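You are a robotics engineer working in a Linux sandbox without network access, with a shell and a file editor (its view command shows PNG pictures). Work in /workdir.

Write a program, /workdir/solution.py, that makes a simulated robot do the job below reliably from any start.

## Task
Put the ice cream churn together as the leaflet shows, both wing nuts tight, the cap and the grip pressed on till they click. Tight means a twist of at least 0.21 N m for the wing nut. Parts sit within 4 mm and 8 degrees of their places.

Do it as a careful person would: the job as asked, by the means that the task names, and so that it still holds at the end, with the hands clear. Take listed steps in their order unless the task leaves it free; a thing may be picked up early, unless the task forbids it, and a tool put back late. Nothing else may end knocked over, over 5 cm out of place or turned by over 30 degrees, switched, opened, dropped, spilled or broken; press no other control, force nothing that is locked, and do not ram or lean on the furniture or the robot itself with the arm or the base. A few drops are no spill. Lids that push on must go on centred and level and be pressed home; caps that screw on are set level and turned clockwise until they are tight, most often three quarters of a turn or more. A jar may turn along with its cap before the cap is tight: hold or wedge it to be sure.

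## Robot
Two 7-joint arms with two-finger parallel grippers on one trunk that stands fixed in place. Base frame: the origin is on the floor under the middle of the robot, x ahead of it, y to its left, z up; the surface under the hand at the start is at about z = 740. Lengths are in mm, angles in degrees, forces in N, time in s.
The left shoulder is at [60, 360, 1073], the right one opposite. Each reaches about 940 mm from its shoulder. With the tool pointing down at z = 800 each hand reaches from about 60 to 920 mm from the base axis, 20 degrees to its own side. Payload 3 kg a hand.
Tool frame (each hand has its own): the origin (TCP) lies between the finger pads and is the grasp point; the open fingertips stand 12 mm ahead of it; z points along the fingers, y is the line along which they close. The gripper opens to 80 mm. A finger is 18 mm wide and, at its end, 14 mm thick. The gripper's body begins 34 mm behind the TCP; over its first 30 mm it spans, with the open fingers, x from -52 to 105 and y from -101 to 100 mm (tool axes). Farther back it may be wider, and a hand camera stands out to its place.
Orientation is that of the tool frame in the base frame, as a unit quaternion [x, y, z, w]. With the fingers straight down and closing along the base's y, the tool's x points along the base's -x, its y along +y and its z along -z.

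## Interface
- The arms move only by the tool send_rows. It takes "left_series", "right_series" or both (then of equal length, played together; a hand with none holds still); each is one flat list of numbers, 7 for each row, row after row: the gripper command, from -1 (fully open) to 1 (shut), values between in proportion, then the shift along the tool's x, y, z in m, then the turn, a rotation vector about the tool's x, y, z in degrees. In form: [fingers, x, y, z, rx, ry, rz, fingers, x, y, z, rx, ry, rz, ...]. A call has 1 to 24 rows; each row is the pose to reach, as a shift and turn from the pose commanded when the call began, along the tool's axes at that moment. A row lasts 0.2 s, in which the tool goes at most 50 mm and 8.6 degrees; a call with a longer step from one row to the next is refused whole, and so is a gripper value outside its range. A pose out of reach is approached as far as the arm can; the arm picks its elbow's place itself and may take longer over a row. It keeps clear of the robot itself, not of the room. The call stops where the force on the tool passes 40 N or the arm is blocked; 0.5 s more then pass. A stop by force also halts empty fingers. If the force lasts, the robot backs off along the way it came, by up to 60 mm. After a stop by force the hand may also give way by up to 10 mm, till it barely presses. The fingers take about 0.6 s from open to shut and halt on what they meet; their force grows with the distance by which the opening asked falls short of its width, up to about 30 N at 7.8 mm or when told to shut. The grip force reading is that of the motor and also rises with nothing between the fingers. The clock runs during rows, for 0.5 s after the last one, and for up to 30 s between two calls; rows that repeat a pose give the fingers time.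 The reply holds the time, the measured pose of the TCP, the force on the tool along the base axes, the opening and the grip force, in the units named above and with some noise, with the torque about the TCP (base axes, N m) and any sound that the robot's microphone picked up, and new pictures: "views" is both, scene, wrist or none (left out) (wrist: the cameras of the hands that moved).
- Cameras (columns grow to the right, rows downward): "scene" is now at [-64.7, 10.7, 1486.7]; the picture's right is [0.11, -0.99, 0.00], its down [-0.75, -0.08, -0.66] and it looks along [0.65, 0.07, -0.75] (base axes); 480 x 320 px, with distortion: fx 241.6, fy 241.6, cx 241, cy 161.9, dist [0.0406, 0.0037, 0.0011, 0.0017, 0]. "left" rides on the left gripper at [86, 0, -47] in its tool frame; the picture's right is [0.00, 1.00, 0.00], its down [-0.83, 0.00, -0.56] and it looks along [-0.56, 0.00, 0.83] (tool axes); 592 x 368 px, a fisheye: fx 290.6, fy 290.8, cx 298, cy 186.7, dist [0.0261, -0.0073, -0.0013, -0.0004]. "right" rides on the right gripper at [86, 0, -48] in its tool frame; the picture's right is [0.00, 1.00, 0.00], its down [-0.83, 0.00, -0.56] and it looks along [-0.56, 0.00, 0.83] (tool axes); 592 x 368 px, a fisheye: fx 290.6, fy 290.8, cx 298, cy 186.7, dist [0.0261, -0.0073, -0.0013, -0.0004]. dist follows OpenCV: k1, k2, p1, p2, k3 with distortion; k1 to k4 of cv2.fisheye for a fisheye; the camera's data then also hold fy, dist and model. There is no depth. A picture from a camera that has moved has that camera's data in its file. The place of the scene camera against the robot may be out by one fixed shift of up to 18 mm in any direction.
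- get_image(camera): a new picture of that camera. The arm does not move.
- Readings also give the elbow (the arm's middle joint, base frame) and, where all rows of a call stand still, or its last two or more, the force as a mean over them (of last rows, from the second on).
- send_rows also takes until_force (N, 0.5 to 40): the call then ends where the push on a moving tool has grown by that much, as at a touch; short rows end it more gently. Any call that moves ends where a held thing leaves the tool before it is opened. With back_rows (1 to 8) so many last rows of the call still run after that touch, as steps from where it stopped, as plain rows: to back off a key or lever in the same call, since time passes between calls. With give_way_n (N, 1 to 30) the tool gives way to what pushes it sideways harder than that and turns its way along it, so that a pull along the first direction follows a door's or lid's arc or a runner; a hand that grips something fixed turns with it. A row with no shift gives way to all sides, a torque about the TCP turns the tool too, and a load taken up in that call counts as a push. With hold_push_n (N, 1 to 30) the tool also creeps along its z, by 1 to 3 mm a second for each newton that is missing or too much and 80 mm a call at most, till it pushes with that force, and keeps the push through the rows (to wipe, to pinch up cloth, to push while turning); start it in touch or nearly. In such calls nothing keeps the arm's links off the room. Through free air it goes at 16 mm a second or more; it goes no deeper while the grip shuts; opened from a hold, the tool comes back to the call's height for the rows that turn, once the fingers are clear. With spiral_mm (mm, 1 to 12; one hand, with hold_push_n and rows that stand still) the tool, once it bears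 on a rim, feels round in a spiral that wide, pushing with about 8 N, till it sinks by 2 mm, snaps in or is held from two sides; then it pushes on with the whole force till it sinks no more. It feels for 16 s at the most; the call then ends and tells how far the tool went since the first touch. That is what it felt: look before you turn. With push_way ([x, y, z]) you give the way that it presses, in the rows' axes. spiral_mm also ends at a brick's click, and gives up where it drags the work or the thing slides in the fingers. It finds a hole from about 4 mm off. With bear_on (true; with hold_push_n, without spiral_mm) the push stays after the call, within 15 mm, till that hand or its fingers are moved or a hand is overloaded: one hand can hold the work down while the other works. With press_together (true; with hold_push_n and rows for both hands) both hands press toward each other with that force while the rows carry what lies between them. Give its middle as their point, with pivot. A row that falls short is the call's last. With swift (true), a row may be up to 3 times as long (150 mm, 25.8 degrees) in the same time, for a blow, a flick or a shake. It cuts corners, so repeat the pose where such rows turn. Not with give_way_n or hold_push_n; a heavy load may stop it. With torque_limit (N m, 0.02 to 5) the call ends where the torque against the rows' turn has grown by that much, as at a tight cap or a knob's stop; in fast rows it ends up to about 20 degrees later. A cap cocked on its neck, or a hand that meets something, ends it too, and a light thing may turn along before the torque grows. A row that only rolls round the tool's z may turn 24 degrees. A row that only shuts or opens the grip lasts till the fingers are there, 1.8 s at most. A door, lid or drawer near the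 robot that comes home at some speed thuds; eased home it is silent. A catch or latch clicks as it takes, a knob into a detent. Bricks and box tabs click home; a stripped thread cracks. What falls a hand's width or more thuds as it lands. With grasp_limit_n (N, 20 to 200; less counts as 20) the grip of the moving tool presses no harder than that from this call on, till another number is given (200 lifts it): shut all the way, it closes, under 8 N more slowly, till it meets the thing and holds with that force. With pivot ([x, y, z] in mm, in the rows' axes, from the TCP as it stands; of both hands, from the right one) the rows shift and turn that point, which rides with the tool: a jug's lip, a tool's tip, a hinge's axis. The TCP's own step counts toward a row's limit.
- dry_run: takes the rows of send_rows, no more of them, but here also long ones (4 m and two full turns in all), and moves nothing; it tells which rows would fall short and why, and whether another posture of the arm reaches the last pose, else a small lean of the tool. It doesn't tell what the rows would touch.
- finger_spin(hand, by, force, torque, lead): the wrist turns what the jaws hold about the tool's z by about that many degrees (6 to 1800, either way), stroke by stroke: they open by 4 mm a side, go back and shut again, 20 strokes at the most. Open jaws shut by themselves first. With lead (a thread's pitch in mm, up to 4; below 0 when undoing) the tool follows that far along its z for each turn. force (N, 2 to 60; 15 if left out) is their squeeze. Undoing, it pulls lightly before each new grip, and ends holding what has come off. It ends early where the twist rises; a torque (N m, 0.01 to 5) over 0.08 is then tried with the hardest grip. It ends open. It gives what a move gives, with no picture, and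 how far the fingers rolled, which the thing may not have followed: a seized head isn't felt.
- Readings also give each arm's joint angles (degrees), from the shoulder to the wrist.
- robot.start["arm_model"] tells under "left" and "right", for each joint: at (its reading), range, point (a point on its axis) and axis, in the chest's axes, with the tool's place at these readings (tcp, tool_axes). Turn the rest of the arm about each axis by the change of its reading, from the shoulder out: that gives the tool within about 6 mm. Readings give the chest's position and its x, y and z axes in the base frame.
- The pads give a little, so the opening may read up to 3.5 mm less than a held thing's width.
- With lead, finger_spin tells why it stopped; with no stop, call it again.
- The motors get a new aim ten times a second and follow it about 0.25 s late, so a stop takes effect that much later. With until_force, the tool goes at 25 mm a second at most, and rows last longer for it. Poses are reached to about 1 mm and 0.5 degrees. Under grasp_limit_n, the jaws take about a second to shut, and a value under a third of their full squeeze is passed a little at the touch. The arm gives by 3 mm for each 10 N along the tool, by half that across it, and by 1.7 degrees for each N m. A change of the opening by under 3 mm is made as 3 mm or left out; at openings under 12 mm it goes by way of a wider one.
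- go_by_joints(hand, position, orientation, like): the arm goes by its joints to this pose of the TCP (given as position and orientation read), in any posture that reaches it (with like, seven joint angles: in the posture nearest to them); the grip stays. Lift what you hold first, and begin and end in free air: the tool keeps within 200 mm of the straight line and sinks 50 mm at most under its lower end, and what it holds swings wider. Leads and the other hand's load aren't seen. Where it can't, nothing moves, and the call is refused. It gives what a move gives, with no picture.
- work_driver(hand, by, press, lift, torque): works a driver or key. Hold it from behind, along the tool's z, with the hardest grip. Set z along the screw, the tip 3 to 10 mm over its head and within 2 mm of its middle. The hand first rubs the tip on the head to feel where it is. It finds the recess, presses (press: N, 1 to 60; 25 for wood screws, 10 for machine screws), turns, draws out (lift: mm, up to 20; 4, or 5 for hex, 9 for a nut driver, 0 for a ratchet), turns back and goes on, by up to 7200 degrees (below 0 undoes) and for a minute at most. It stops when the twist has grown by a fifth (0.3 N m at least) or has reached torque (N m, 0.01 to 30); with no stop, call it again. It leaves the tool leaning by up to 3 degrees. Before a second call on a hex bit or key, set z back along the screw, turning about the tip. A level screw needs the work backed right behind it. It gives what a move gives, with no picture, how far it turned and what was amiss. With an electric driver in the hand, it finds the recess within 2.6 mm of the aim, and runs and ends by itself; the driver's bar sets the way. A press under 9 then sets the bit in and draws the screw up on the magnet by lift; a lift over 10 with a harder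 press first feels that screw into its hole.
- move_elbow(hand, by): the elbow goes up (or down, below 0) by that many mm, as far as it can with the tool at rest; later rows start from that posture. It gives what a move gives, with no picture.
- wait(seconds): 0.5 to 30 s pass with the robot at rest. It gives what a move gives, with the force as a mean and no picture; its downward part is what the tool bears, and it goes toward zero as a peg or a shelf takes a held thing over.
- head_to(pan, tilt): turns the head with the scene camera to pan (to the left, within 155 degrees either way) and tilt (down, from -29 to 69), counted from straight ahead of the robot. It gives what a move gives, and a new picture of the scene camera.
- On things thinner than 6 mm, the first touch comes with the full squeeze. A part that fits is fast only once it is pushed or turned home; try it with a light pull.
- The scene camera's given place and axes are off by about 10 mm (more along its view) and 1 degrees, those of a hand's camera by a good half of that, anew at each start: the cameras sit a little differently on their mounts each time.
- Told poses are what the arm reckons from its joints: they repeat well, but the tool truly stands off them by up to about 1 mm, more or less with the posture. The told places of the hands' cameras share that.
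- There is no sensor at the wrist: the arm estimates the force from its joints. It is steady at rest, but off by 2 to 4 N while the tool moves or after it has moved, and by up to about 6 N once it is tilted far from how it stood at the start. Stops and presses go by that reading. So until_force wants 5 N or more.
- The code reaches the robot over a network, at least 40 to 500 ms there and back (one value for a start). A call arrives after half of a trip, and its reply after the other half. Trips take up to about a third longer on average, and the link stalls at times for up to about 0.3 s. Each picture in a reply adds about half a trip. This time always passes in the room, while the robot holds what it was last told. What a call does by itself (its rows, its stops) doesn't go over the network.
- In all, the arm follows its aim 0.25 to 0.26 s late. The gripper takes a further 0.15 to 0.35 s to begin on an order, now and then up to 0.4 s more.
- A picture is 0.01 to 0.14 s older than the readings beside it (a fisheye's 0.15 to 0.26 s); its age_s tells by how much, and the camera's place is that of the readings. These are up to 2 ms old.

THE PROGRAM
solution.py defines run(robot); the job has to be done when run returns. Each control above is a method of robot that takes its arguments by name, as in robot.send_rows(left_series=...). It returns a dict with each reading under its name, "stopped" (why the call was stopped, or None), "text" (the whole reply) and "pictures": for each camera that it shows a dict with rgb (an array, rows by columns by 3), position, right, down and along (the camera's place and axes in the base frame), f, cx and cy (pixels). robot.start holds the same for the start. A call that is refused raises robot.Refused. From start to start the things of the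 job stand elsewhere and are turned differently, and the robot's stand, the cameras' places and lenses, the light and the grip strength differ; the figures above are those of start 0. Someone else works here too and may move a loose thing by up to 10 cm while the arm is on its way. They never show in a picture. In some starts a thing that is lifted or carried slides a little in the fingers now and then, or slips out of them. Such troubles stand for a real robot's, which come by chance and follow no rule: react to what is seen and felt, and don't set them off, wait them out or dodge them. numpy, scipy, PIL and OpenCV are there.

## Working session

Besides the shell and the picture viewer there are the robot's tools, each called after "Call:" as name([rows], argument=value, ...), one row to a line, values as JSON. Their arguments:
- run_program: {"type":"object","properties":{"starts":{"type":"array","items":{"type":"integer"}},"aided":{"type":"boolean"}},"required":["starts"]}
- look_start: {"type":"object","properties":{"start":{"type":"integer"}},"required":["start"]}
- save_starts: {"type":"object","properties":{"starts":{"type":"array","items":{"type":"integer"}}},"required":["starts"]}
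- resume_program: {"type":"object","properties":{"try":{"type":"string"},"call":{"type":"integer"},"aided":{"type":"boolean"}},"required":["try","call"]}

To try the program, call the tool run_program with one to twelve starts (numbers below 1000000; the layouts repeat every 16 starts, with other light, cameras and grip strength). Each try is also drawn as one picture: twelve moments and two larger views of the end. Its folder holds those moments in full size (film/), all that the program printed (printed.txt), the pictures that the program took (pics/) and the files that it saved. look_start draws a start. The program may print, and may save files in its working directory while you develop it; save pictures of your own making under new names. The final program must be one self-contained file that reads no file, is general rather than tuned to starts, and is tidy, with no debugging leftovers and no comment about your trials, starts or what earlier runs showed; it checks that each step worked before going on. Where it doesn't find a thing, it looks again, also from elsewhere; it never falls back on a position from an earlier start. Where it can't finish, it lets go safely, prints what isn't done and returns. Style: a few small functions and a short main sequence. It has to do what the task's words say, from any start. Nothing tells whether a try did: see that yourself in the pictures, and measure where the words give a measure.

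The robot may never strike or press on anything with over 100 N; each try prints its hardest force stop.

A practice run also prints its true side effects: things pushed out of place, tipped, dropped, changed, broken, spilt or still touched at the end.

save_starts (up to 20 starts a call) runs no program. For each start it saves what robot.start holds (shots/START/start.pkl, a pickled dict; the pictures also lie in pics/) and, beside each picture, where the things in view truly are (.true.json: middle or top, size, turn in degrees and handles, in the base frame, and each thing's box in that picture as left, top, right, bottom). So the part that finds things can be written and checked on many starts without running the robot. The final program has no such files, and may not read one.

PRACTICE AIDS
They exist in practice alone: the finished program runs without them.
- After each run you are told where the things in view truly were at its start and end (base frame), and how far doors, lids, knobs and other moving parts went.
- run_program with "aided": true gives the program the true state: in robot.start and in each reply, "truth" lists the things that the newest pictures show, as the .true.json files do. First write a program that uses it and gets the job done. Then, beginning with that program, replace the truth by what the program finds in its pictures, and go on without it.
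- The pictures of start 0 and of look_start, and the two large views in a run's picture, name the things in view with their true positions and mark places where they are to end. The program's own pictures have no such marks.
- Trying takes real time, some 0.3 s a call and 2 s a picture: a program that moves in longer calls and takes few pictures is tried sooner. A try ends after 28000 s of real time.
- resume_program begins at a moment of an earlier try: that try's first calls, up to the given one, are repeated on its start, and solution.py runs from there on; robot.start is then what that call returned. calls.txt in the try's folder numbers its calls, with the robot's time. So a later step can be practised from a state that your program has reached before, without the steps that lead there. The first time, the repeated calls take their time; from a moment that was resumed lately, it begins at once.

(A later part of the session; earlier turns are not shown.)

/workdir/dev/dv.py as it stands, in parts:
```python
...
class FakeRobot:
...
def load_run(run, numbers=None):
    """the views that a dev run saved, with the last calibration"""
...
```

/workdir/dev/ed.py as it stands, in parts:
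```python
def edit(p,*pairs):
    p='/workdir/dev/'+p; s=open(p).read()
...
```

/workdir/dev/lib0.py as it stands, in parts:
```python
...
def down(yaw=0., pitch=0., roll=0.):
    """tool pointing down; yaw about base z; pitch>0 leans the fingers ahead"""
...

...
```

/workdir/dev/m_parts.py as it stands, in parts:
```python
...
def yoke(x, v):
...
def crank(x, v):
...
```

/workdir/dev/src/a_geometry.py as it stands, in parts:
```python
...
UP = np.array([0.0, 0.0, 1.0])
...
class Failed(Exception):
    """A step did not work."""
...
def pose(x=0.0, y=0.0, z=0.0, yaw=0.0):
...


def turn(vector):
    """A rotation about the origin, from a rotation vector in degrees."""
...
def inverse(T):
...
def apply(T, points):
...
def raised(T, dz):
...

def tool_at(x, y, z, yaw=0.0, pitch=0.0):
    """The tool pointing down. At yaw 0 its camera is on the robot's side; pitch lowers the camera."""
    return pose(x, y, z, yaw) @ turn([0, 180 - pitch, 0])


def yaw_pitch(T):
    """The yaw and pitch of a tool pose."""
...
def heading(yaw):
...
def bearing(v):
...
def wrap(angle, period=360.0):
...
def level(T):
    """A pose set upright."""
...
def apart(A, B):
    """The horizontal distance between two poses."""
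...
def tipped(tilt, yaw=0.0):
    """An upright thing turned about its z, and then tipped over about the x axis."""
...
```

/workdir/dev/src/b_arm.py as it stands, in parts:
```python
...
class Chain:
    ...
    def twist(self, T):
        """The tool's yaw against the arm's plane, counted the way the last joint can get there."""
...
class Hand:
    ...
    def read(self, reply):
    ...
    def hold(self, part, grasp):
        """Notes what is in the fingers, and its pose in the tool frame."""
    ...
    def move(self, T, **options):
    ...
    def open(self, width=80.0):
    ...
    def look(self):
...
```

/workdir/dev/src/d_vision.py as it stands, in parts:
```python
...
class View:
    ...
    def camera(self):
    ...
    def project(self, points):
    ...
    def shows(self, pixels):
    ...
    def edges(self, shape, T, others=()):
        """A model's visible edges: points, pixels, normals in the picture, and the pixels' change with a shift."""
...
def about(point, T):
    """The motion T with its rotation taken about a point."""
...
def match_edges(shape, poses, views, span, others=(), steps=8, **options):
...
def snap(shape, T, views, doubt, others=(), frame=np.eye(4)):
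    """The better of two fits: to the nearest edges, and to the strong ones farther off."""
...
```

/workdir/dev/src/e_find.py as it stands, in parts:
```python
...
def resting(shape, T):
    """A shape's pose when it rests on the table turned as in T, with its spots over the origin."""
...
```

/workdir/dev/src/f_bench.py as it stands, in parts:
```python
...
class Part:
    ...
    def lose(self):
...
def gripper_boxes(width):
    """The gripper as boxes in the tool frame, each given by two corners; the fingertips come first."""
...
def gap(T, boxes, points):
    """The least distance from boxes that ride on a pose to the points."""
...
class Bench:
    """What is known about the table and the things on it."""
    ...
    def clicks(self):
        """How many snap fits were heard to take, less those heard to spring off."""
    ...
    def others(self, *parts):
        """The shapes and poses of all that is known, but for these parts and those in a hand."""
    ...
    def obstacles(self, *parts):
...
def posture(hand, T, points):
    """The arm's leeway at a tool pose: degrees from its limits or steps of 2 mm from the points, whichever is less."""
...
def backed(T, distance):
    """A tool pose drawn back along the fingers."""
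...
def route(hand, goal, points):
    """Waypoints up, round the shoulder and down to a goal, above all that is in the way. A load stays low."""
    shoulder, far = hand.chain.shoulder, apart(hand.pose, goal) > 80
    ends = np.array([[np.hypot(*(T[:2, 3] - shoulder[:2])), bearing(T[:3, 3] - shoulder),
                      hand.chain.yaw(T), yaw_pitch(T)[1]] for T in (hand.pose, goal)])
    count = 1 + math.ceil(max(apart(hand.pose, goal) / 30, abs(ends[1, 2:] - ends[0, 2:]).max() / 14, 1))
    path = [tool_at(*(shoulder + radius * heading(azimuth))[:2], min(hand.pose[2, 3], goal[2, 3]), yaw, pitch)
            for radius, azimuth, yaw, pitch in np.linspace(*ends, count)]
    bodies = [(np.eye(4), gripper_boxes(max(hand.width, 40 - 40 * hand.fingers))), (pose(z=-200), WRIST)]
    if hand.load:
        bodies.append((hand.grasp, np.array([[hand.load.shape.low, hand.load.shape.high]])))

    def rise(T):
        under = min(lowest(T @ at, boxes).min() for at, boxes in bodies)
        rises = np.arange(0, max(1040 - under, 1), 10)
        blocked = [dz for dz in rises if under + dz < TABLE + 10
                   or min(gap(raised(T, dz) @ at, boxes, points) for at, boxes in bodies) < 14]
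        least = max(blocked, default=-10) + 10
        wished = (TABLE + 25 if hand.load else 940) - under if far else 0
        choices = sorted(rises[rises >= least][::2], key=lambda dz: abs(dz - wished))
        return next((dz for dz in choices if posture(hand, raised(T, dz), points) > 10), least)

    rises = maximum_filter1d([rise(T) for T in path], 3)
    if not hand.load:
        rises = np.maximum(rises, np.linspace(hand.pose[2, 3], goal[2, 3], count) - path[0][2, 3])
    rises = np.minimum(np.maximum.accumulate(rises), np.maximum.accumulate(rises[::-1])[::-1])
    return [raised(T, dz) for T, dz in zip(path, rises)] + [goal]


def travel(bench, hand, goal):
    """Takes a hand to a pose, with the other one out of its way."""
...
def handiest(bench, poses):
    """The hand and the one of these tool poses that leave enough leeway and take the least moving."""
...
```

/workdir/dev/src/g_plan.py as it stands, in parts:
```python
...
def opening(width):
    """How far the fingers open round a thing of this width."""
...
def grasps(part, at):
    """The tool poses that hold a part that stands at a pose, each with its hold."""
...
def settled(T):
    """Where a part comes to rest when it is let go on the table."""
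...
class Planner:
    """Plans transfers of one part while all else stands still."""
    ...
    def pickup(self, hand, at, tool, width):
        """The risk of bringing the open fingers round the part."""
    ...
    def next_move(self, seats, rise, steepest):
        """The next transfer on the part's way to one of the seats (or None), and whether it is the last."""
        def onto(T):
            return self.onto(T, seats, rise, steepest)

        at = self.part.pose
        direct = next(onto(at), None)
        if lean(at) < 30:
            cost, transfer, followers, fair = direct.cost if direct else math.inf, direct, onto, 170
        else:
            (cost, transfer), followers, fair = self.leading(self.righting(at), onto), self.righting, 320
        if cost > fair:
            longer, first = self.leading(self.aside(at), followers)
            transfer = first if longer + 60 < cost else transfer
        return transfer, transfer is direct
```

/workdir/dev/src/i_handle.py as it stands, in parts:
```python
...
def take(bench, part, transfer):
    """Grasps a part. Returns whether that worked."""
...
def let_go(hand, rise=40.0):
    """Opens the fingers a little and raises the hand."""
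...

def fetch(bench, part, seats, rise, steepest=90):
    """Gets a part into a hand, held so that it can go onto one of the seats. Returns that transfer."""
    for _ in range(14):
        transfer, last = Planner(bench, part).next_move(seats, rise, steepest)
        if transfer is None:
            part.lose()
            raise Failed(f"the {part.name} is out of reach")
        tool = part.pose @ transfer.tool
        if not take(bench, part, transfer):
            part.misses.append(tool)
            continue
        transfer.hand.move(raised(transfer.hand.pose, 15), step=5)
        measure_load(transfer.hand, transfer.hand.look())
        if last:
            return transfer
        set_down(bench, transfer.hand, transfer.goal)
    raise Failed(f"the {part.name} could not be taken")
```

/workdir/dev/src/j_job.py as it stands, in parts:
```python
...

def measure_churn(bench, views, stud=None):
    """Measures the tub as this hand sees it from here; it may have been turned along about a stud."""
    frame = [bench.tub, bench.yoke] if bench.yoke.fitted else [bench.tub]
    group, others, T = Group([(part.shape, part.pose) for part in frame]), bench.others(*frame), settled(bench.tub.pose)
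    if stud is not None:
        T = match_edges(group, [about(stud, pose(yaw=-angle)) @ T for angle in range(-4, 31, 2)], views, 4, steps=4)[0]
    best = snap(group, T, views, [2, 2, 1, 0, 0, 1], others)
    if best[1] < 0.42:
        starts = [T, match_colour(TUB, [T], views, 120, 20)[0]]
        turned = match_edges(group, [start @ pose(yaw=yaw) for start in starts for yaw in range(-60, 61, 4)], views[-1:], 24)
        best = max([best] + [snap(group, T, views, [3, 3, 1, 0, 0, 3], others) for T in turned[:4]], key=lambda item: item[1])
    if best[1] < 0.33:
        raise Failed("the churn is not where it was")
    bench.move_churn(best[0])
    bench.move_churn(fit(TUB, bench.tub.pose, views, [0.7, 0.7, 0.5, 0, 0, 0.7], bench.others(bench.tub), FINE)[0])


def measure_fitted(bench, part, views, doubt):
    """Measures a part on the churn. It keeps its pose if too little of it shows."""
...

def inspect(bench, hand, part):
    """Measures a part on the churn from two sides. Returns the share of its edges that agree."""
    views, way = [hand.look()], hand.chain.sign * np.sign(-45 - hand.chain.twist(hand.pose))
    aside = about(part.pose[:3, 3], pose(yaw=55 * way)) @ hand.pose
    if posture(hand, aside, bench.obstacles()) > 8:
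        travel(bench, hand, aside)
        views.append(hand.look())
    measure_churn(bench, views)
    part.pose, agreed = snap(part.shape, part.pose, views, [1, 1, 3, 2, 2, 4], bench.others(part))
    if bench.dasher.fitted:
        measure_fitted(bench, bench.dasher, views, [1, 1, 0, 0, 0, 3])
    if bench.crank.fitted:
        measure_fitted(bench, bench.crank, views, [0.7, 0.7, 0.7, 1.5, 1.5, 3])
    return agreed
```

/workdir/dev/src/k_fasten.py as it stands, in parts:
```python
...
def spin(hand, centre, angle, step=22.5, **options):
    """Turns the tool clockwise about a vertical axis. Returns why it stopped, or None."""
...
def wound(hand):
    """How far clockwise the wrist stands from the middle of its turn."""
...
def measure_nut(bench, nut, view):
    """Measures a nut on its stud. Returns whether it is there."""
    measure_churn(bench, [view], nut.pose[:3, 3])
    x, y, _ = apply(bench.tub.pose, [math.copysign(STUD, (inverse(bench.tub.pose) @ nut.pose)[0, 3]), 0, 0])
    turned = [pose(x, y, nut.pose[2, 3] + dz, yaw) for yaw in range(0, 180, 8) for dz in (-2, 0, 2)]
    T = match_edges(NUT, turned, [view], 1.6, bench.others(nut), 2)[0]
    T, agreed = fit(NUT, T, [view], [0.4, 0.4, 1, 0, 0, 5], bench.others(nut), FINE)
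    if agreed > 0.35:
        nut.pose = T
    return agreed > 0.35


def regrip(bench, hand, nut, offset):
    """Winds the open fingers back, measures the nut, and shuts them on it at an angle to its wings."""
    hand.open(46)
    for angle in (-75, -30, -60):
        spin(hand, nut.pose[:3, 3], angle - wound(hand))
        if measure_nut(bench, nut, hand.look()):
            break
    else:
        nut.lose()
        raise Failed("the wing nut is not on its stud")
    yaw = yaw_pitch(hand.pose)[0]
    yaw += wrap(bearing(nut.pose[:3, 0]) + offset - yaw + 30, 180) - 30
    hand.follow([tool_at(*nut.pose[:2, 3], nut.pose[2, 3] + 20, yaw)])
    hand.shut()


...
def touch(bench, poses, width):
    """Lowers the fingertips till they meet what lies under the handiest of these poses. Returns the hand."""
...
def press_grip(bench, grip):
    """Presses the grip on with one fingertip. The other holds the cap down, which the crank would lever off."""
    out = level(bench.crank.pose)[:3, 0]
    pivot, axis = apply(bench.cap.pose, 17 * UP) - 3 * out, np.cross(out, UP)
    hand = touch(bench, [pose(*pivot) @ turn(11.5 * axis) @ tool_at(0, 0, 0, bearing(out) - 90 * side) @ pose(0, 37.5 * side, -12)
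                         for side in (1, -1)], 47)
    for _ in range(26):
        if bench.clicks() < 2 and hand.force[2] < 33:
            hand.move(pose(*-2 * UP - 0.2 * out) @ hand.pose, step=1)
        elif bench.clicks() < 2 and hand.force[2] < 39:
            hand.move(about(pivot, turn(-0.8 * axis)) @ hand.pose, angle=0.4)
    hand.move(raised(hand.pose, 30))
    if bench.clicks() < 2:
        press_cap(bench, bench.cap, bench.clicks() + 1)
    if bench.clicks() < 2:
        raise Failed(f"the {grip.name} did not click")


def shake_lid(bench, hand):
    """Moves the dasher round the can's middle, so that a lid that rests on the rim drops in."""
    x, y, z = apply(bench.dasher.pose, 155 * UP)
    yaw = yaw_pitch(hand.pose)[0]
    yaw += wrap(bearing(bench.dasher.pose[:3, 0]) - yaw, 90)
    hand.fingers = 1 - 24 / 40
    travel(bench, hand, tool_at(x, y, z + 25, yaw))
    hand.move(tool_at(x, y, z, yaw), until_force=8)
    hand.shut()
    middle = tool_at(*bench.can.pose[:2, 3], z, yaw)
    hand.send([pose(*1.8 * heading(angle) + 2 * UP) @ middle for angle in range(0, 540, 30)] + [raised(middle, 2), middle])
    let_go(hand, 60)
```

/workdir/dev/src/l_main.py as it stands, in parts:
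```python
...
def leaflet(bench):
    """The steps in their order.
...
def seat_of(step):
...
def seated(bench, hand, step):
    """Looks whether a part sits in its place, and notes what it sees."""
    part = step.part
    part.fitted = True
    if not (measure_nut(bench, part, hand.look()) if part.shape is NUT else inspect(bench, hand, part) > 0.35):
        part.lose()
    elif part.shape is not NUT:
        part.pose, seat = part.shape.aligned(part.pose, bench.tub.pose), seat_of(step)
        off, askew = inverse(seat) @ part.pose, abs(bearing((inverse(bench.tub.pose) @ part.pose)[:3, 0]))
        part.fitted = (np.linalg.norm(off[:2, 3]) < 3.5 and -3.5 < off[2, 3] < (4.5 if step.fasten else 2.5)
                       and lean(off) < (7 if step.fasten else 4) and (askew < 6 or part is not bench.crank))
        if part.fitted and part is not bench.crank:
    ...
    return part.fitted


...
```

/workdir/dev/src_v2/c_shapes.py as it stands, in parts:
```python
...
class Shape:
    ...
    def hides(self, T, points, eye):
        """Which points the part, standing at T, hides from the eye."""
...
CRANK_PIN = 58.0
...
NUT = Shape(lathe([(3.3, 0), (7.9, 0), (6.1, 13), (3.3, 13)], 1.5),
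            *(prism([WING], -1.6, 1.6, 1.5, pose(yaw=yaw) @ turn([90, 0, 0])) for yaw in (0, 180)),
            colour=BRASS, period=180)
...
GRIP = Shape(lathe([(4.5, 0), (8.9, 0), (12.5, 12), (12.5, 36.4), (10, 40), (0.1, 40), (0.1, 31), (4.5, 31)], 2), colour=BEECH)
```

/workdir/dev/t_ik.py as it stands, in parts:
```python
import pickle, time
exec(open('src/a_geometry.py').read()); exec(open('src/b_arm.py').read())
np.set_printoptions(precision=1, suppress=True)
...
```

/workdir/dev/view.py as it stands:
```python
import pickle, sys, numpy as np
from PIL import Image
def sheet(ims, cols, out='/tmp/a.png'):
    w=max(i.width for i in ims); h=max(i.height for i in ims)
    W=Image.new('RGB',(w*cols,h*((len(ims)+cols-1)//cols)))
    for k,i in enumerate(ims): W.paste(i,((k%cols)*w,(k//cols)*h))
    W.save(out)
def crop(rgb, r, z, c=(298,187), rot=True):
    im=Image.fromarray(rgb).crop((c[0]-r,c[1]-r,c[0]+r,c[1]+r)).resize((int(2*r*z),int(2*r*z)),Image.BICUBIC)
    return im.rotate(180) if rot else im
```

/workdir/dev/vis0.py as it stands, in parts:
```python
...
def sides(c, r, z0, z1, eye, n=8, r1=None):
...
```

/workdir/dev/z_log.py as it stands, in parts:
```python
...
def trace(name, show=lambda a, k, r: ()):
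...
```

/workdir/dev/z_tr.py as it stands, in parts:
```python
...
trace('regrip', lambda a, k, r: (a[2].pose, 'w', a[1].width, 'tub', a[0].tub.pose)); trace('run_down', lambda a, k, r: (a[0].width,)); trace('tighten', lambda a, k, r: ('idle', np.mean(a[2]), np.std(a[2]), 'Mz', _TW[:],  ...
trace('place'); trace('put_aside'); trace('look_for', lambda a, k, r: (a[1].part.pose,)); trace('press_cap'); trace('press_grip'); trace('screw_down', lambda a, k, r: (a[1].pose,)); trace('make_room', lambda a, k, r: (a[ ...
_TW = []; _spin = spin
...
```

Call:
run_program(starts=[47], aided=true)

```text
start 47: the program ran to its end; ended at 15 s after 6 calls; force stops 0; side effects: none; picture: runs/039_start47/film.png
truly, at the start (base frame, mm): churn tub middle [621.0, 193.0, 822.0], turned -5.0 degrees; cream can middle [842.0, 359.0, 792.0], turned 92.0 degrees; churn dasher middle [877.0, 497.0, 824.0], turned 132.0 degrees; can lid middle [547.0, 382.0, 752.0], turned -169.0 degrees; churn yoke middle [436.0, 5.0, 746.0], turned -83.0 degrees; bearing bush middle [727.0, 321.0, 750.0], turned 165.0 degrees; churn crank middle [717.0, -146.0, 759.0], turned 130.0 degrees; wing nut middle [678.0, -254.0, 746.0], turned 133.0 degrees; wing nut middle [681.0, 25.0, 746.0], turned 40.0 degrees; shaft cap middle [586.0, 11.0, 748.0], turned 149.0 degrees; crank grip middle [682.0, -48.0, 752.0], turned 172.0 degrees
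truly, at the end (base frame, mm): churn tub middle [621.0, 193.0, 822.0], turned -5.0 degrees; cream can middle [842.0, 359.0, 792.0], turned 92.0 degrees; churn dasher middle [877.0, 497.0, 824.0], turned 132.0 degrees; can lid middle [547.0, 382.0, 752.0], turned -169.0 degrees; churn yoke middle [436.0, 5.0, 746.0], turned -83.0 degrees; bearing bush middle [727.0, 321.0, 750.0], turned 165.0 degrees; churn crank middle [717.0, -146.0, 759.0], turned 130.0 degrees; wing nut middle [678.0, -254.0, 746.0], turned 133.0 degrees; wing nut middle [681.0, 25.0, 746.0], turned 40.0 degrees; shaft cap middle [586.0, 11.0, 748.0], turned 149.0 degrees; crank grip middle [682.0, -48.0, 752.0], turned 172.0 degrees; leaflet middle [930.0, 57.0, 873.0], turned -102.0 degrees
[[669.0, 116.0, 983.0], [660.0, 157.0, 978.0], [648.0, 197.0, 974.0], [648.0, 197.0, 974.0]]
[651.4 177.3 975.6] [648.4 197.3 973.6] [ 41.7  66.    1.7  28.   -1.5  86.  -45. ] [ 46.   53.3  -1.6  53.3  -7.7  65.6 -41.1] [ 42.2  64.    0.   31.5   0.1  84.4 -45.4]
['left_elbow: [-97.1, 344.0, 1359.0]', 'right_elbow: [298.9, -144.0, 1125.9]', 'right hand out of reach, approached as far as the arm can: row 8 (row 8: the arm is stretched; short by 20.0 mm and 2.0 degrees)']
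every row is in reach
[649.3 195.6 974.2] [ 46.9  53.4  -3.5  53.1  -5.8  65.8 -42.1]
```

```bash
cd /workdir/dev; for s in 44 48 46; do echo == $s; grep "inspect.*\(crank\|cap\|grip\)\|sight.*crank" ../runs/036_start$s/log.txt | sed 's/#[0-9]* //' | cut -c1-230; done; grep "heard" ../runs/036_start44/log.txt | sed 's/.*hand):.*asked//' | cut -c1-200; python3 sv.py 400 3 036_44/crank:162 crank:164 crank,grip:166 crank,grip:167 crank:172 crank:174
```

```text
== 44
1261 v142 inspect left crank -> 0.63 <664.7 51.5 900.2 y-85.5 l3.0> tub <664.8 51.1 740.0 y-85.3 l0.0> <664.3 51.5 758.0 y-86.1 l0.0> <664.7 51.5 900.2 y-85.5 l3.0>
1328 v152 inspect right cap -> 0.67 <664.3 52.4 920.2 y62.7 l1.6> tub <664.5 52.3 739.8 y-85.1 l0.0> <664.1 52.4 757.8 y-87.3 l0.0> <664.5 53.1 900.2 y-86.8 l3.4>
1433 v164 sight left crank -> <668.0 -6.4 904.9 y123.4 l3.4> tub <665.0 51.3 740.0 y-85.4 l0.0>
1455 v167 inspect left grip -> 0.72 <673.0 -5.6 907.8 y123.4 l2.4> tub <664.9 51.3 739.9 y-85.5 l0.0> <664.5 51.4 757.9 y-87.7 l0.0> <664.7 52.1 900.6 y-85.3 l2.0>
1498 v174 sight right crank -> <672.4 -4.6 906.5 y-51.9 l2.0> tub <664.3 52.4 739.7 y-85.0 l0.0>
1601 v183 sight right crank -> <672.0 -6.2 906.4 y97.4 l2.0> tub <664.4 52.7 739.6 y-84.8 l0.0>
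1624 v186 inspect right grip -> 0.59 <672.1 -6.9 906.7 y97.5 l2.5> tub <664.5 52.7 739.7 y-84.8 l0.0> <664.0 52.9 757.7 y-87.0 l0.0> <664.8 52.5 900.2 y-83.1 l4.1>
== 48
1218 v147 inspect right crank -> 0.64 <575.4 134.9 900.7 y-172.7 l2.7> tub <574.6 134.9 739.9 y-173.3 l0.0> <575.2 134.6 757.9 y-173.7 l0.0> <575.4 134.9 900.7 y-172.7 l2.7>
1277 v157 inspect right cap -> 0.81 <574.8 134.7 919.8 y35.5 l1.2> tub <574.2 134.9 739.8 y-173.4 l0.0> <575.0 134.6 757.8 y-174.5 l0.0> <575.0 135.2 900.2 y-172.3 l2.5>
1480 v177 sight right crank -> <518.1 129.3 905.3 y-143.8 l2.5> tub <574.8 135.2 739.4 y-173.4 l0.0>
1503 v180 inspect right grip -> 0.62 <517.4 130.2 906.8 y-143.7 l2.6> tub <574.5 135.2 739.6 y-173.3 l0.0> <575.3 134.9 757.6 y-174.4 l0.0> <575.5 135.3 900.1 y-175.5 l2.7>
== 46
1087 v139 inspect left crank -> 0.65 <438.6 115.8 900.5 y-170.9 l2.8> tub <438.5 113.6 740.0 y-171.1 l0.0> <438.5 115.8 758.0 y-171.2 l0.0> <438.6 115.8 900.5 y-170.9 l2.8>
1146 v149 inspect right cap -> 0.65 <439.4 117.7 919.6 y37.5 l2.1> tub <438.6 116.1 739.9 y-171.9 l0.0> <438.5 118.1 757.9 y-172.5 l0.0> <439.1 118.3 900.6 y-171.3 l2.9>
1228 v161 sight right crank -> <382.2 109.5 905.6 y-112.1 l2.9> tub <439.1 115.2 739.8 y-171.9 l0.0>
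1247 v164 inspect right grip -> 0.68 <381.6 108.9 907.6 y-112.0 l2.9> tub <439.1 115.1 740.0 y-171.9 l0.0> <439.1 117.1 758.0 y-172.6 l0.0> <439.6 117.0 900.8 y-172.4 l3.0>
1341 #594 v152    > send_rows  heard: snap F [ 0.3 -0.3 12.4] z 948.20
 heard: pop F [1.8 1.  1.8] z 966.40
1516 #669 v174    > send_rows  the right tool went since the first touch: [2.0, -0.6, -3.3]|heard: snap F [-1.2  1.3  8.1] z 962.90
 heard: pop F [1.  0.8 3. ] z 963.10
1536 #671 v174    > send_rows in row 4 (right hand): it sank and bears again, or is held from two sides the right tool went since the first touch: [-0.4, -0.1, 0.3]|heard: snap F [ 0.1 -0.6  2.6] z 96
1649 #724 v186    > send_rows  heard: snap F [-3.9 -7.2 36.4] z 953.90
```

View /tmp/a.png

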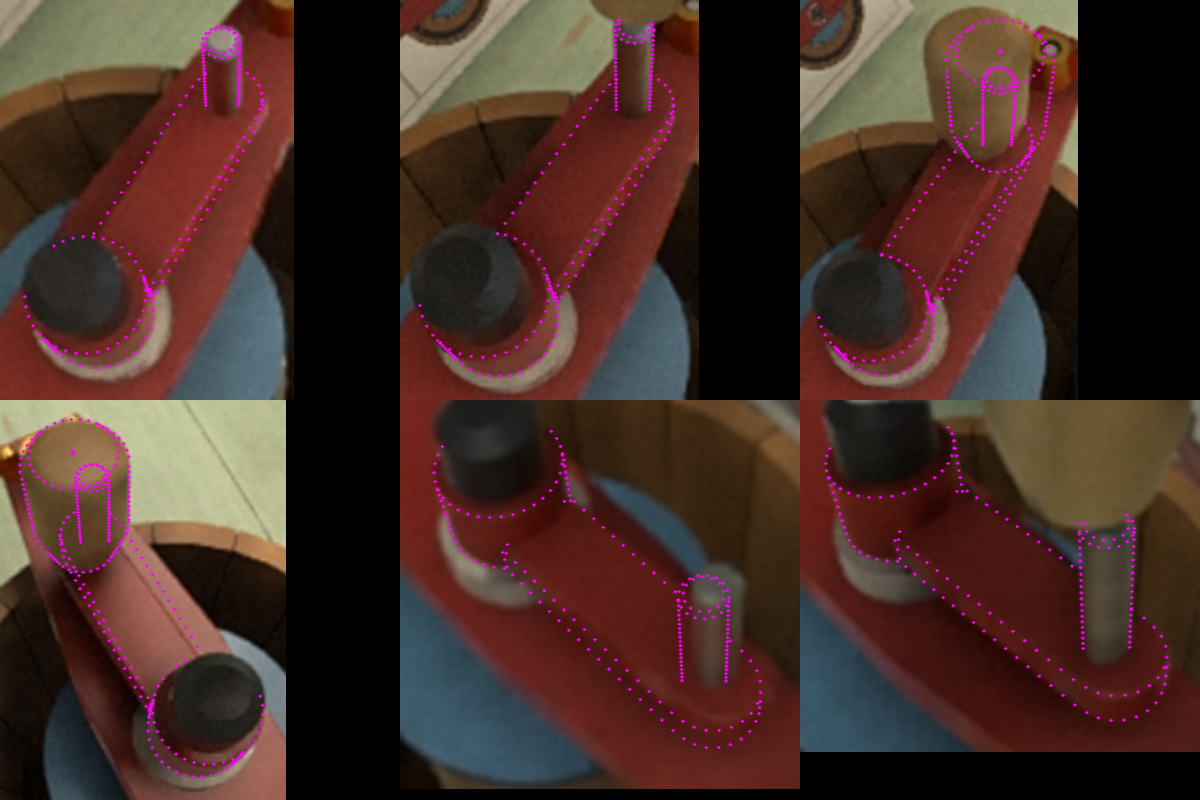

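```bash
cd /workdir/dev; python3 - <<'E'
from ed import edit
edit('src/f_bench.py','''    ends = np.array([[np.hypot(*(T[:2, 3] - shoulder[:2])), bearing(T[:3, 3] - shoulder),
                      hand.chain.yaw(T), yaw_pitch(T)[1]] for T in (hand.pose, goal)])
''','''    ends = np.array([[np.hypot(*(T[:2, 3] - shoulder[:2])), bearing(T[:3, 3] - shoulder), hand.chain.yaw(T), yaw_pitch(T)[1],
                      math.degrees(math.asin(T[2, 1]))] for T in (hand.pose, goal)])
''','''min(hand.pose[2, 3], goal[2, 3]), yaw, pitch)
            for radius, azimuth, yaw, pitch in np.linspace(*ends, count)]''','''min(hand.pose[2, 3], goal[2, 3]), *angles)
            for radius, azimuth, *angles in np.linspace(*ends, count)]''')
edit('src/a_geometry.py','''def tool_at(x, y, z, yaw=0.0, pitch=0.0):
    """The tool pointing down. At yaw 0 its camera is on the robot's side; pitch lowers the camera."""
    return pose(x, y, z, yaw) @ turn([0, 180 - pitch, 0])''','''def tool_at(x, y, z, yaw=0.0, pitch=0.0, roll=0.0):
    """The tool pointing down. At yaw 0 its camera is on the robot's side; pitch lowers the camera, roll one finger."""
    return pose(x, y, z, yaw) @ turn([roll, 0, 0]) @ turn([0, 180 - pitch, 0])''')
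edit('src/k_fasten.py','''        spin(hand, nut.pose[:3, 3], angle - wound(hand))''','''        spin(hand, hand.pose[:3, 3], angle - wound(hand))''',
'''    out = level(bench.crank.pose)[:3, 0]
    pivot, axis = apply(bench.cap.pose, 17 * UP) - 3 * out, np.cross(out, UP)
    hand = touch(bench, [pose(*pivot) @ turn(11.5 * axis) @ tool_at(0, 0, 0, bearing(out) - 90 * side) @ pose(0, 37.5 * side, -12)
                         for side in (1, -1)], 47)
    for _ in range(26):
        if bench.clicks() < 2 and hand.force[2] < 33:
            hand.move(pose(*-2 * UP - 0.2 * out) @ hand.pose, step=1)
        elif bench.clicks() < 2 and hand.force[2] < 39:
            hand.move(about(pivot, turn(-0.8 * axis)) @ hand.pose, angle=0.4)
''','''    out = level(bench.crank.pose)[:3, 0]
    pivot, axis = apply(bench.cap.pose, 17 * UP) - 3 * out, np.cross(out, UP)
    hand = touch(bench, [tool_at(*pivot, bearing(out) - 90 * side, 0, 11.5 * side) @ pose(0, 37.5 * side, -12) for side in (1, -1)], 47)
    for _ in range(26):
        if bench.clicks() < 2 and np.linalg.norm(hand.force) < 31:
            hand.move(pose(*-2 * UP - 0.2 * out) @ hand.pose, step=1)
        elif bench.clicks() < 2 and np.linalg.norm(hand.force) < 39:
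            hand.move(about(pivot, turn(-0.8 * axis)) @ hand.pose, angle=0.4)
''')
edit('src/j_job.py','''    if bench.crank.fitted:
        measure_fitted(bench, bench.crank, views, [0.7, 0.7, 0.7, 1.5, 1.5, 3])
''','''    if part is bench.grip and agreed > SEEN:
        angle = bearing((part.pose - bench.crank.pose)[:3, 3]) - bearing(bench.crank.pose[:3, 0])
        bench.crank.pose = about(bench.crank.pose[:3, 3], pose(yaw=angle)) @ bench.crank.pose
    elif bench.crank.fitted:
        measure_fitted(bench, bench.crank, views, [0.7, 0.7, 0.7, 1.5, 1.5, 3])
''','''    return agreed

''' if False else '''def measure_churn(''','''def measure_churn(''')
E
cat > t_x.py <<'E'
from dv import *
out=heading(33); axis=np.cross(out,UP); pivot=np.array([600,100,930.])
for side in (1,-1):
    A=pose(*pivot) @ turn(11.5 * axis) @ tool_at(0, 0, 0, bearing(out) - 90 * side)
    B=tool_at(*pivot, bearing(out) - 90 * side, 0, 11.5 * side)
    print(abs(A-B).max(), math.degrees(math.asin(B[2,1])), yaw_pitch(B))
print(yaw_pitch(tool_at(0,0,0,30,-40,5)))
E
python3 t_x.py; cat t_plan.py
```

```text
1.1102230246251565e-16 11.5 (-57.00000000000001, 4.7719918134184184e-15)
1.1102230246251565e-16 -11.5 (123.00000000000001, 6.5912919571159264e-15)
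(29.999999999999996, -40.107597848325554)
from dv import *
for s in map(int,sys.argv[1:]):
    b=true_bench(s); line=f'{s}:'; t0=time.time()
    T=roomier_place(b,leaflet(b))
    if T is not None: T=T.goal; line+=f' TUB{(T-b.tub.pose)[:2,3].round()} t{time.time()-t0:.0f}'; b.tub.pose=T
    for st in leaflet(b):
        part=st.part; goals=[level(st.host.pose@pose(st.x,0,st.z+10*(part is b.lid),y)) for y in st.yaws]
        line+=f' {part.name.split()[-1]}'
        for k in range(5):
            try: tr,final=Planner(b,part).next_move(goals,st.looks[0],5 if part.shape is NUT else 90)
            except Failed: line+=' FAIL'; break
            line+='[%s%d%s:%d]'%(tr.hand.side[0],round(yaw_pitch(part.pose@tr.tool)[1]),'' if final else '>%d'%lean(tr.goal),tr.cost-2*lean(tr.goal))
            part.pose=settled(tr.goal)
            if final: break
        part.pose=st.host.pose@pose(st.x,0,st.z)
    print(line,'t%.0f'%(time.time()-t0),flush=True)
```

```bash
cd /workdir/dev; python3 - <<'E'
from ed import edit
s=open('src/j_job.py').read()
s=s[:s.index('def inspect(')]+'''def follow_grip(bench, views):
    """Finds how far the crank, which turns freely, has gone round with the grip on it."""
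    grip, crank = bench.grip, bench.crank
    turned = [about(crank.pose[:3, 3], pose(yaw=yaw)) @ grip.pose for yaw in range(-30, 31, 2)]
    T, agreed = snap(GRIP, match_edges(GRIP, turned, views, 2, bench.others(grip), 2)[0], views, [1, 1, 3, 2, 2, 0], bench.others(grip))
    if agreed > SEEN:
        grip.pose = T
        crank.pose = about(crank.pose[:3, 3], pose(yaw=bearing((T - crank.pose)[:3, 3]) - bearing(crank.pose[:3, 0]))) @ crank.pose


def askew(bench):
    """The angle by which the crank is off its place along the yoke."""
    return abs(bearing((inverse(bench.tub.pose) @ bench.crank.pose)[:3, 0]))


def inspect(bench, hand, part):
    """Measures a part on the churn from two sides. Returns whether it is there."""
    views, way = [hand.look()], hand.chain.sign * np.sign(-45 - hand.chain.twist(hand.pose))
    aside = about(part.pose[:3, 3], pose(yaw=55 * way)) @ hand.pose
    if posture(hand, aside, bench.obstacles()) > 8:
        travel(bench, hand, aside)
        views.append(hand.look())
    measure_churn(bench, views)
    if part is bench.grip:
        follow_grip(bench, views)
    part.pose, agreed = snap(part.shape, part.pose, views, [1, 1, 3, 2, 2, 4], bench.others(part))
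    if bench.dasher.fitted:
        measure_fitted(bench, bench.dasher, views, [1, 1, 0, 0, 0, 3])
    if bench.crank.fitted and part is not bench.grip:
        measure_fitted(bench, bench.crank, views, [0.7, 0.7, 0.7, 1.5, 1.5, 3])
    return agreed > SEEN


'''
s=s.replace('''def measure_churn(''','''SEEN = 0.35


def measure_churn(''',1)
open('src/j_job.py','w').write(s)
edit('src/k_fasten.py','''    if agreed > 0.35:
        nut.pose = T
    return agreed > 0.35''','''    if agreed > SEEN:
        nut.pose = T
    return agreed > SEEN''','''        raise Failed(f"the {grip.name} did not click")
''','''        raise Failed(f"the {grip.name} did not click")
    true_crank(bench, hand)


def true_crank(bench, hand):
    """Turns the crank back along the yoke if it has strayed, by closing the fingers loosely round its grip."""
    for _ in range(2):
        if not inspect(bench, hand, bench.grip) or askew(bench) < 2.5:
            return
        middle, along = apply(bench.tub.pose, [CRANK_PIN + 1, 0, 196]), bearing(bench.tub.pose[:3, 0])
        hand, T = handiest(bench, [tool_at(*middle, along + yaw) for yaw in (0, 180)])
        hand.fingers = -1.0
        travel(bench, hand, raised(T, 40))
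        if not hand.move(T, until_force=8):
            hand.open(27)
        let_go(hand, 60)
''')
edit('src/l_main.py','''else inspect(bench, hand, part) > 0.35):''','''else inspect(bench, hand, part)):''',
'''        off, askew = inverse(seat) @ part.pose, abs(bearing((inverse(bench.tub.pose) @ part.pose)[:3, 0]))
''','''        off = inverse(seat) @ part.pose
''','(askew < 6 or part is not bench.crank)','(part is not bench.crank or askew(bench) < 20)')
edit('src/i_handle.py','''def fetch(bench, part, seats, rise, steepest=90):
    """Gets a part into a hand, held so that it can go onto one of the seats. Returns that transfer."""
    for _ in range(14):
        transfer, last = Planner(bench, part).next_move(seats, rise, steepest)
        if transfer is None:
            part.lose()
            raise Failed(f"the {part.name} is out of reach")
        tool = part.pose @ transfer.tool
        if not take(bench, part, transfer):
            part.misses.append(tool)
            continue
''','''def in_the_way(bench, part):
    """The nearest loose neighbour of a part that no hand can take, and a transfer that moves it away."""
    loose = [other for other in bench.parts[1:] if other is not part and other.pose is not None and not other.fitted]
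    for other in sorted(loose, key=lambda other: apart(other.pose, part.pose)):
        near = apart(other.pose, part.pose) < 110 + other.shape.radius
        transfer = near and next(Planner(bench, other).aside(other.pose), None)
        if transfer:
            return other, transfer
    part.lose()
    raise Failed(f"the {part.name} is out of reach")


def fetch(bench, part, seats, rise, steepest=90):
    """Gets a part into a hand, held so that it can go onto one of the seats. Returns that transfer."""
    for _ in range(14):
        transfer, last = Planner(bench, part).next_move(seats, rise, steepest)
        moved, transfer = (part, transfer) if transfer else in_the_way(bench, part)
        tool = moved.pose @ transfer.tool
        if not take(bench, moved, transfer):
            moved.misses.append(tool)
            continue
''')
edit('src/g_plan.py','''        return transfer, transfer is direct''','''        return transfer, transfer is not None and transfer is direct''')
edit('z_tr.py',"trace('place');","trace('place'); trace('true_crank', lambda a, k, r: (askew(a[0]),)); trace('in_the_way');")
E
cat > t_x.py <<'E'
from dv import *
c=pickle.load(open('/workdir/runs/036_start41/cp_yoke2.pkl','rb'))
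b=Bench(FakeRobot(0))
for p,(T,f) in zip(b.parts,c['parts']): p.pose,p.fitted=T,f
b.top,b.walls=c['top'],c['walls']; n=b.nuts[0]
n.pose=resting(NUT,pose(yaw=39)@tipped(100)); n.pose[:2,3]=[847.2,82.6]
print(b.walls[(abs(b.walls[:,1]-82)<8)&(b.walls[:,2]<745)])
st=leaflet(b)[4]; seats=[level(seat_of(st)@pose(yaw=y)) for y in st.yaws]
print(Planner(b,n).next_move(seats,70,5))
o,tr=in_the_way(b,n); print(o.name,tr.cost,tr.goal[:3,3]); o.pose=settled(tr.goal)
tr,_=Planner(b,n).next_move(seats,70,5); print(tr and (tr.cost,tr.hand.side,yaw_pitch(n.pose@tr.tool),tr.hold.width))
E
python3 t_x.py
```

```text
[[908.  76. 740.]
 [908.  84. 740.]]
(None, False)
bush 108.10802585011064 [768. 332. 740.]
None
```

```bash
cd /workdir/dev; cat >> t_x.py <<'E'
P=Planner(b,n); at=n.pose
print({h.side:np.array(s)[:,:2].tolist() for h,s in P.spots.items()})
for (T,hold),h in itertools.product(grasps(n,at),b.hands):
    y,p=yaw_pitch(T)
    if h.side=='left' and abs(wrap(y))<70:
        tool=inverse(at)@T; poses=[backed(tool,d) for d in (0,12,25,50,75,100)]; bx=gripper_boxes(opening(hold.width))
        print(round(y),round(p),round(hold.width),round(hold.cost),'self %.1f'%min(gap(X,bx,NUT.bulk) for X in poses[:4]),'room %.1f'%min(gap(at@X,bx,P.points) for X in poses),'post %.0f %.0f'%(posture(h,T,P.points),posture(h,at@poses[-1],P.points)),P.pickup(h,at,tool,hold.width))
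E
python3 t_x.py | awk 'NR<7 || $2>=0' | head -60
```

```text
[[908.  76. 740.]
 [908.  84. 740.]]
(None, False)
bush 108.10802585011064 [768. 332. 740.]
None
{'left': [[648.0, 476.0], [480.0, -100.0], [744.0, 476.0], [576.0, -52.0], [672.0, 20.0], [480.0, -100.0]], 'right': [[696.0, -364.0], [792.0, -388.0], [600.0, -388.0], [576.0, -52.0], [672.0, 20.0], [480.0, -100.0]]}
-51 0 33 0 self 7.2 room 0.0 post 0 0 inf
-51 10 33 0 self 7.2 room 0.0 post 0 3 inf
-51 15 33 0 self 7.2 room 0.0 post 0 25 inf
-51 20 33 0 self 7.2 room 0.0 post -3 26 inf
-51 30 33 0 self 7.2 room 0.0 post 4 11 inf
-50 0 33 60 self 7.1 room 0.0 post 0 0 inf
-50 10 33 60 self 7.1 room 0.0 post 0 12 inf
-50 15 33 60 self 7.1 room 0.0 post 0 28 inf
-50 20 33 60 self 7.1 room 0.0 post 4 25 inf
-50 30 33 60 self 7.2 room 0.0 post 3 10 inf
-30 0 31 67 self 6.7 room 3.4 post 0 0 inf
-30 10 31 67 self 6.7 room 6.2 post 0 18 inf
-30 15 31 67 self 6.7 room 9.5 post 0 29 inf
-30 20 31 67 self 6.7 room 13.0 post -1 18 inf
-30 30 31 67 self 6.7 room 19.7 post -11 -1 inf
-10 0 30 85 self 7.0 room 24.9 post 0 0 inf
-10 10 30 85 self 7.0 room 29.6 post 0 18 inf
-10 15 30 85 self 7.0 room 32.0 post 0 29 inf
-10 20 30 85 self 7.0 room 23.1 post -4 18 inf
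-10 30 30 85 self 7.1 room 0.6 post -14 -1 inf
10 0 28 74 self 7.3 room 24.2 post 0 0 inf
10 10 28 74 self 7.8 room 32.5 post 0 12 inf
10 15 28 74 self 7.8 room 38.8 post 0 28 inf
10 20 28 74 self 7.8 room 39.0 post -4 25 inf
10 30 28 74 self 7.9 room 32.7 post -13 10 inf
30 0 23 63 self 6.6 room 12.8 post 0 0 inf
30 10 23 63 self 6.6 room 17.8 post 0 0 inf
30 15 23 63 self 6.7 room 21.9 post 0 16 inf
30 20 23 63 self 6.7 room 25.9 post 0 26 inf
30 30 23 63 self 6.7 room 25.6 post -8 27 inf
50 0 24 63 self 6.6 room 0.0 post 0 0 inf
50 10 24 63 self 6.6 room 0.0 post 0 0 inf
50 15 24 63 self 6.6 room 0.5 post 0 0 inf
50 20 24 63 self 6.6 room 3.7 post 0 0 inf
50 30 24 63 self 6.7 room 9.2 post 0 4 inf
```

```bash
cd /workdir/dev; sed -n '82,90p' ../runs/036_start41/log.txt | cut -c1-200; sed -n '/plan wing nut/,/take wing nut -> True/p' ../runs/036_start48/log.txt | head -32 | cut -c1-170; python3 sv.py 400 3 036_41/nut0:60 nut0:61 61 62
```

```text
406 #166 v59 plan wing nut <829.6 1.0 748.3 y84.1 l100.0> (Tr(right yp[120. -30.] w33 goal<474.2 -94.3 748.2 y30.0 l100.0>) c385 False)
436 #171 v60 find_again wing nut -> True <830.5 1.7 748.2 y84.6 l100.0>
441 #174 v61 approach wing nut -> False <830.5 1.7 748.2 y84.6 l100.0>
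441 #174 v61 take wing nut -> False w 46.00
441 #174 v61 plan wing nut <830.5 1.7 748.2 y84.6 l100.0> (Tr(right yp[60. 30.] w29 goal<592.3 -390.8 748.2 y94.6 l100.0>) c539 False)
441 #175 v61    > send_rows  right hand out of reach, approached as far as the arm can: row 11 (row 11: the arm is stretched; short by 2.0 mm and 5.0 degrees) F [ 1.5 -0.2 -1.6] z 842.10
460 #177 v62 find_again wing nut -> False <847.2 82.6 747.7 y39.0 l100.0>
460 #177 v62 approach wing nut -> False <847.2 82.6 747.7 y39.0 l100.0>
460 #177 v62 take wing nut -> False w 42.00
372 #154 v55 plan wing nut <787.4 142.7 747.6 y-74.2 l100.0> (Tr(left yp[-90. -10.] w33 goal<770.2 444.1 748.2 y180.0 l100.0>) c298 False)
385 #156 v56 find_again wing nut -> True <786.9 143.0 747.5 y-73.7 l100.0>
396 #161 v58 approach wing nut -> False <786.8 143.0 747.5 y-74.2 l100.0>
396 #161 v58 take wing nut -> False w 46.00
396 #161 v58 plan wing nut <786.8 143.0 747.5 y-74.2 l100.0> (Tr(left yp[-120.  -10.] w30 goal<772.2 445.0 748.2 y-164.2 l100.0>) c405 False)
408 #163 v59 find_again wing nut -> True <786.8 142.7 747.4 y-74.5 l100.0>
416 #167 v61 approach wing nut -> True <786.7 142.9 747.9 y-74.4 l100.0>
422 #170 v61 take wing nut -> False w 43.10
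422 #170 v61 plan wing nut <786.7 142.9 747.9 y-74.4 l100.0> (Tr(left yp[-90. -10.] w33 goal<770.2 444.1 748.2 y180.0 l100.0>) c450 False)
434 #172 v62 find_again wing nut -> False <789.3 130.2 747.8 y-73.6 l100.0>
434 #172 v62 approach wing nut -> False <789.3 130.2 747.8 y-73.6 l100.0>
434 #172 v62 take wing nut -> False w 46.20
434 #172 v62 plan wing nut <789.3 130.2 747.8 y-73.6 l100.0> (Tr(left yp[-90.   0.] w33 goal<771.0 444.4 748.2 y-173.6 l100.0>) c544 False)
445 #174 v63 find_again wing nut -> True <789.3 130.4 747.7 y-74.2 l100.0>
455 #179 v65 approach wing nut -> False <789.3 130.6 748.0 y-73.6 l100.0>
455 #179 v65 take wing nut -> False w 46.20
455 #179 v65 plan wing nut <789.3 130.6 748.0 y-73.6 l100.0> (Tr(left yp[-90.   0.] w33 goal<771.0 444.4 748.2 y-173.6 l100.0>) c694 False)
466 #181 v66 find_again wing nut -> True <788.9 130.7 747.9 y-73.1 l100.0>
476 #186 v68 approach wing nut -> False <788.9 130.5 748.1 y-73.5 l100.0>
476 #186 v68 take wing nut -> False w 46.20
476 #186 v68 plan wing nut <788.9 130.5 748.1 y-73.5 l100.0> (Tr(left yp[-60. -10.] w32 goal<772.3 445.1 748.2 y-163.5 l100.0>) c731 False)
487 #188 v69 find_again wing nut -> True <789.6 130.8 747.9 y-72.5 l100.0>
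495 #192 v71 approach wing nut -> True <789.6 130.7 747.7 y-72.8 l100.0>
498 #193 v71 take wing nut -> True w 30.80
520 #202 v73 plan wing nut <772.3 445.1 748.2 y-163.5 l100.0> (Tr(left yp[-150.  -50.] w33 goal<622.9 -127.1 742.7 y120.0 l20.0>) c219 False)
525 #204 v74 find_again wing nut -> True <772.0 445.5 747.9 y-164.0 l100.0>
533 #208 v76 approach wing nut -> True <772.0 445.5 747.8 y-164.0 l100.0>
536 #209 v76 take wing nut -> True w 31.50
562 #219 v78 plan wing nut <622.9 -127.1 740.0 y120.0 l0.0> (Tr(left yp[-55.   0.] w33 goal<486.5 129.7 891.6 y-144.5 l0.0>) c28 True)
567 #221 v79 find_again wing nut -> True <621.1 -127.4 739.8 y118.3 l0.0>
575 #225 v81 approach wing nut -> True <621.1 -127.2 739.9 y118.6 l0.0>
578 #226 v81 take wing nut -> True w 31.90
```

View /tmp/a.png

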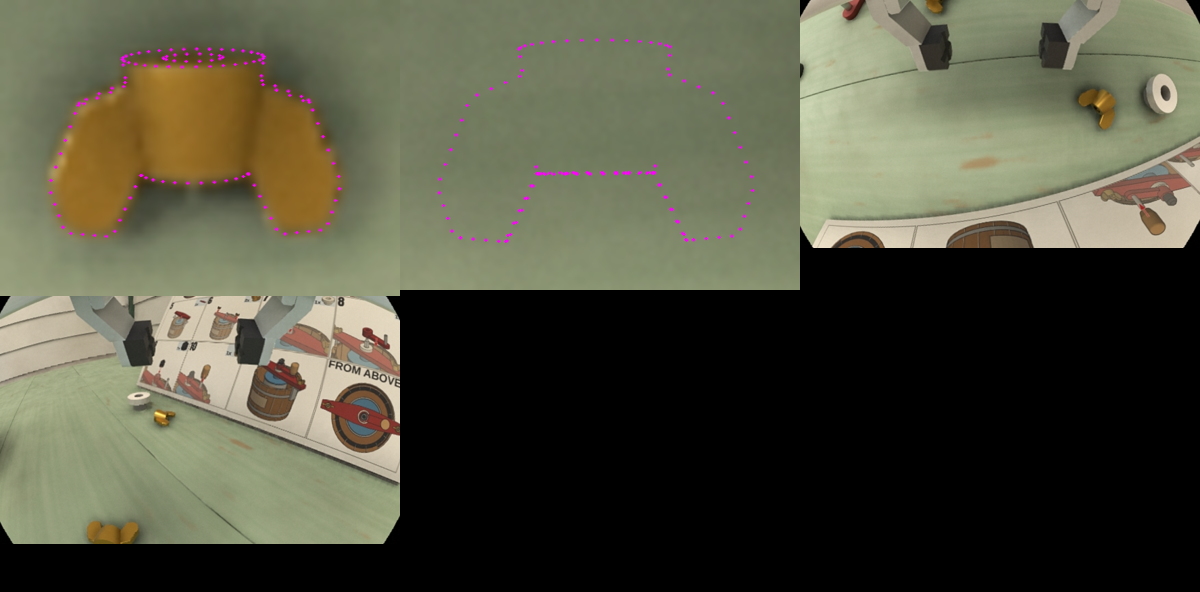

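```bash
cd /workdir/dev; python3 sv.py 400 3 036_48/nut0:57 nut0:58 nut0:61 nut0:65 nut0:68 58
```

```text
(no output)
```

View /tmp/a.png

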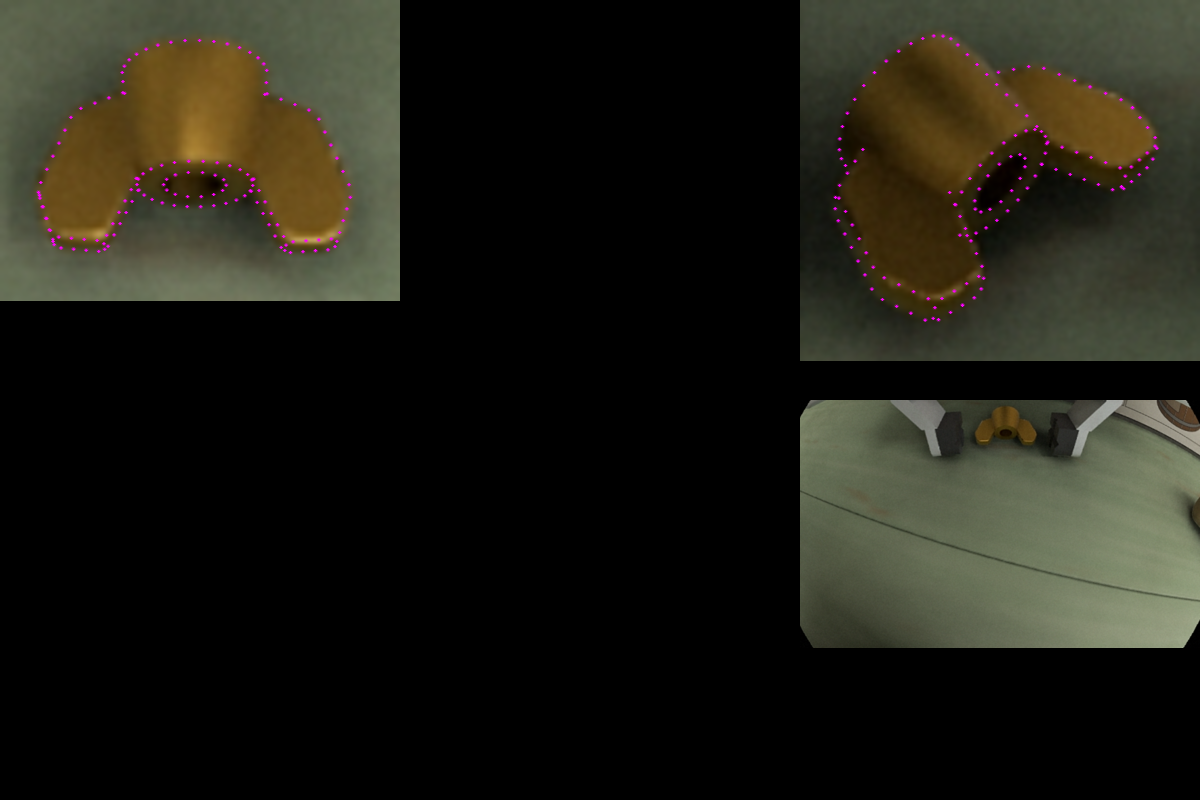

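```bash
cd /workdir/dev; cat > t_x.py <<'E'
from dv import *
V,H,b=load_run('036_start48',{58,59}); v=V[58]; T=v.poses[5]
print(T[:3,3], v.eye, len(NUT.edges(T,v.eye)[0]), v.shows(v.project(NUT.edges(T,v.eye)[0])).sum())
for p,P in zip(b.parts,v.poses):
    if P is not None: print(p.name,P[:3,3],p.shape.hides(P,apply(T,NUT.points),v.eye).mean())
E
python3 t_x.py
```

```text
[786.83 142.99 747.53] [693.09 119.2  816.81] 151 151
tub [581.08 138.77 739.9 ] 1.0
lid [580.33 138.88 852.9 ] 0.0
yoke [581.08 138.77 879.6 ] 0.0
crank [652.   -42.86 740.32] 0.0
can [580.81 138.87 753.9 ] 0.0
wing nut [786.83 142.99 747.53] 0.43161634103019536
wing nut [ 467.86 -140.52  747.7 ] 0.0
grip [746.29 -20.38 752.3 ] 0.0
bush [464.87 409.87 740.7 ] 0.0
dasher [579.96 139.23 757.9 ] 0.0
cap [ 664.94 -197.2   739.65] 0.0
```

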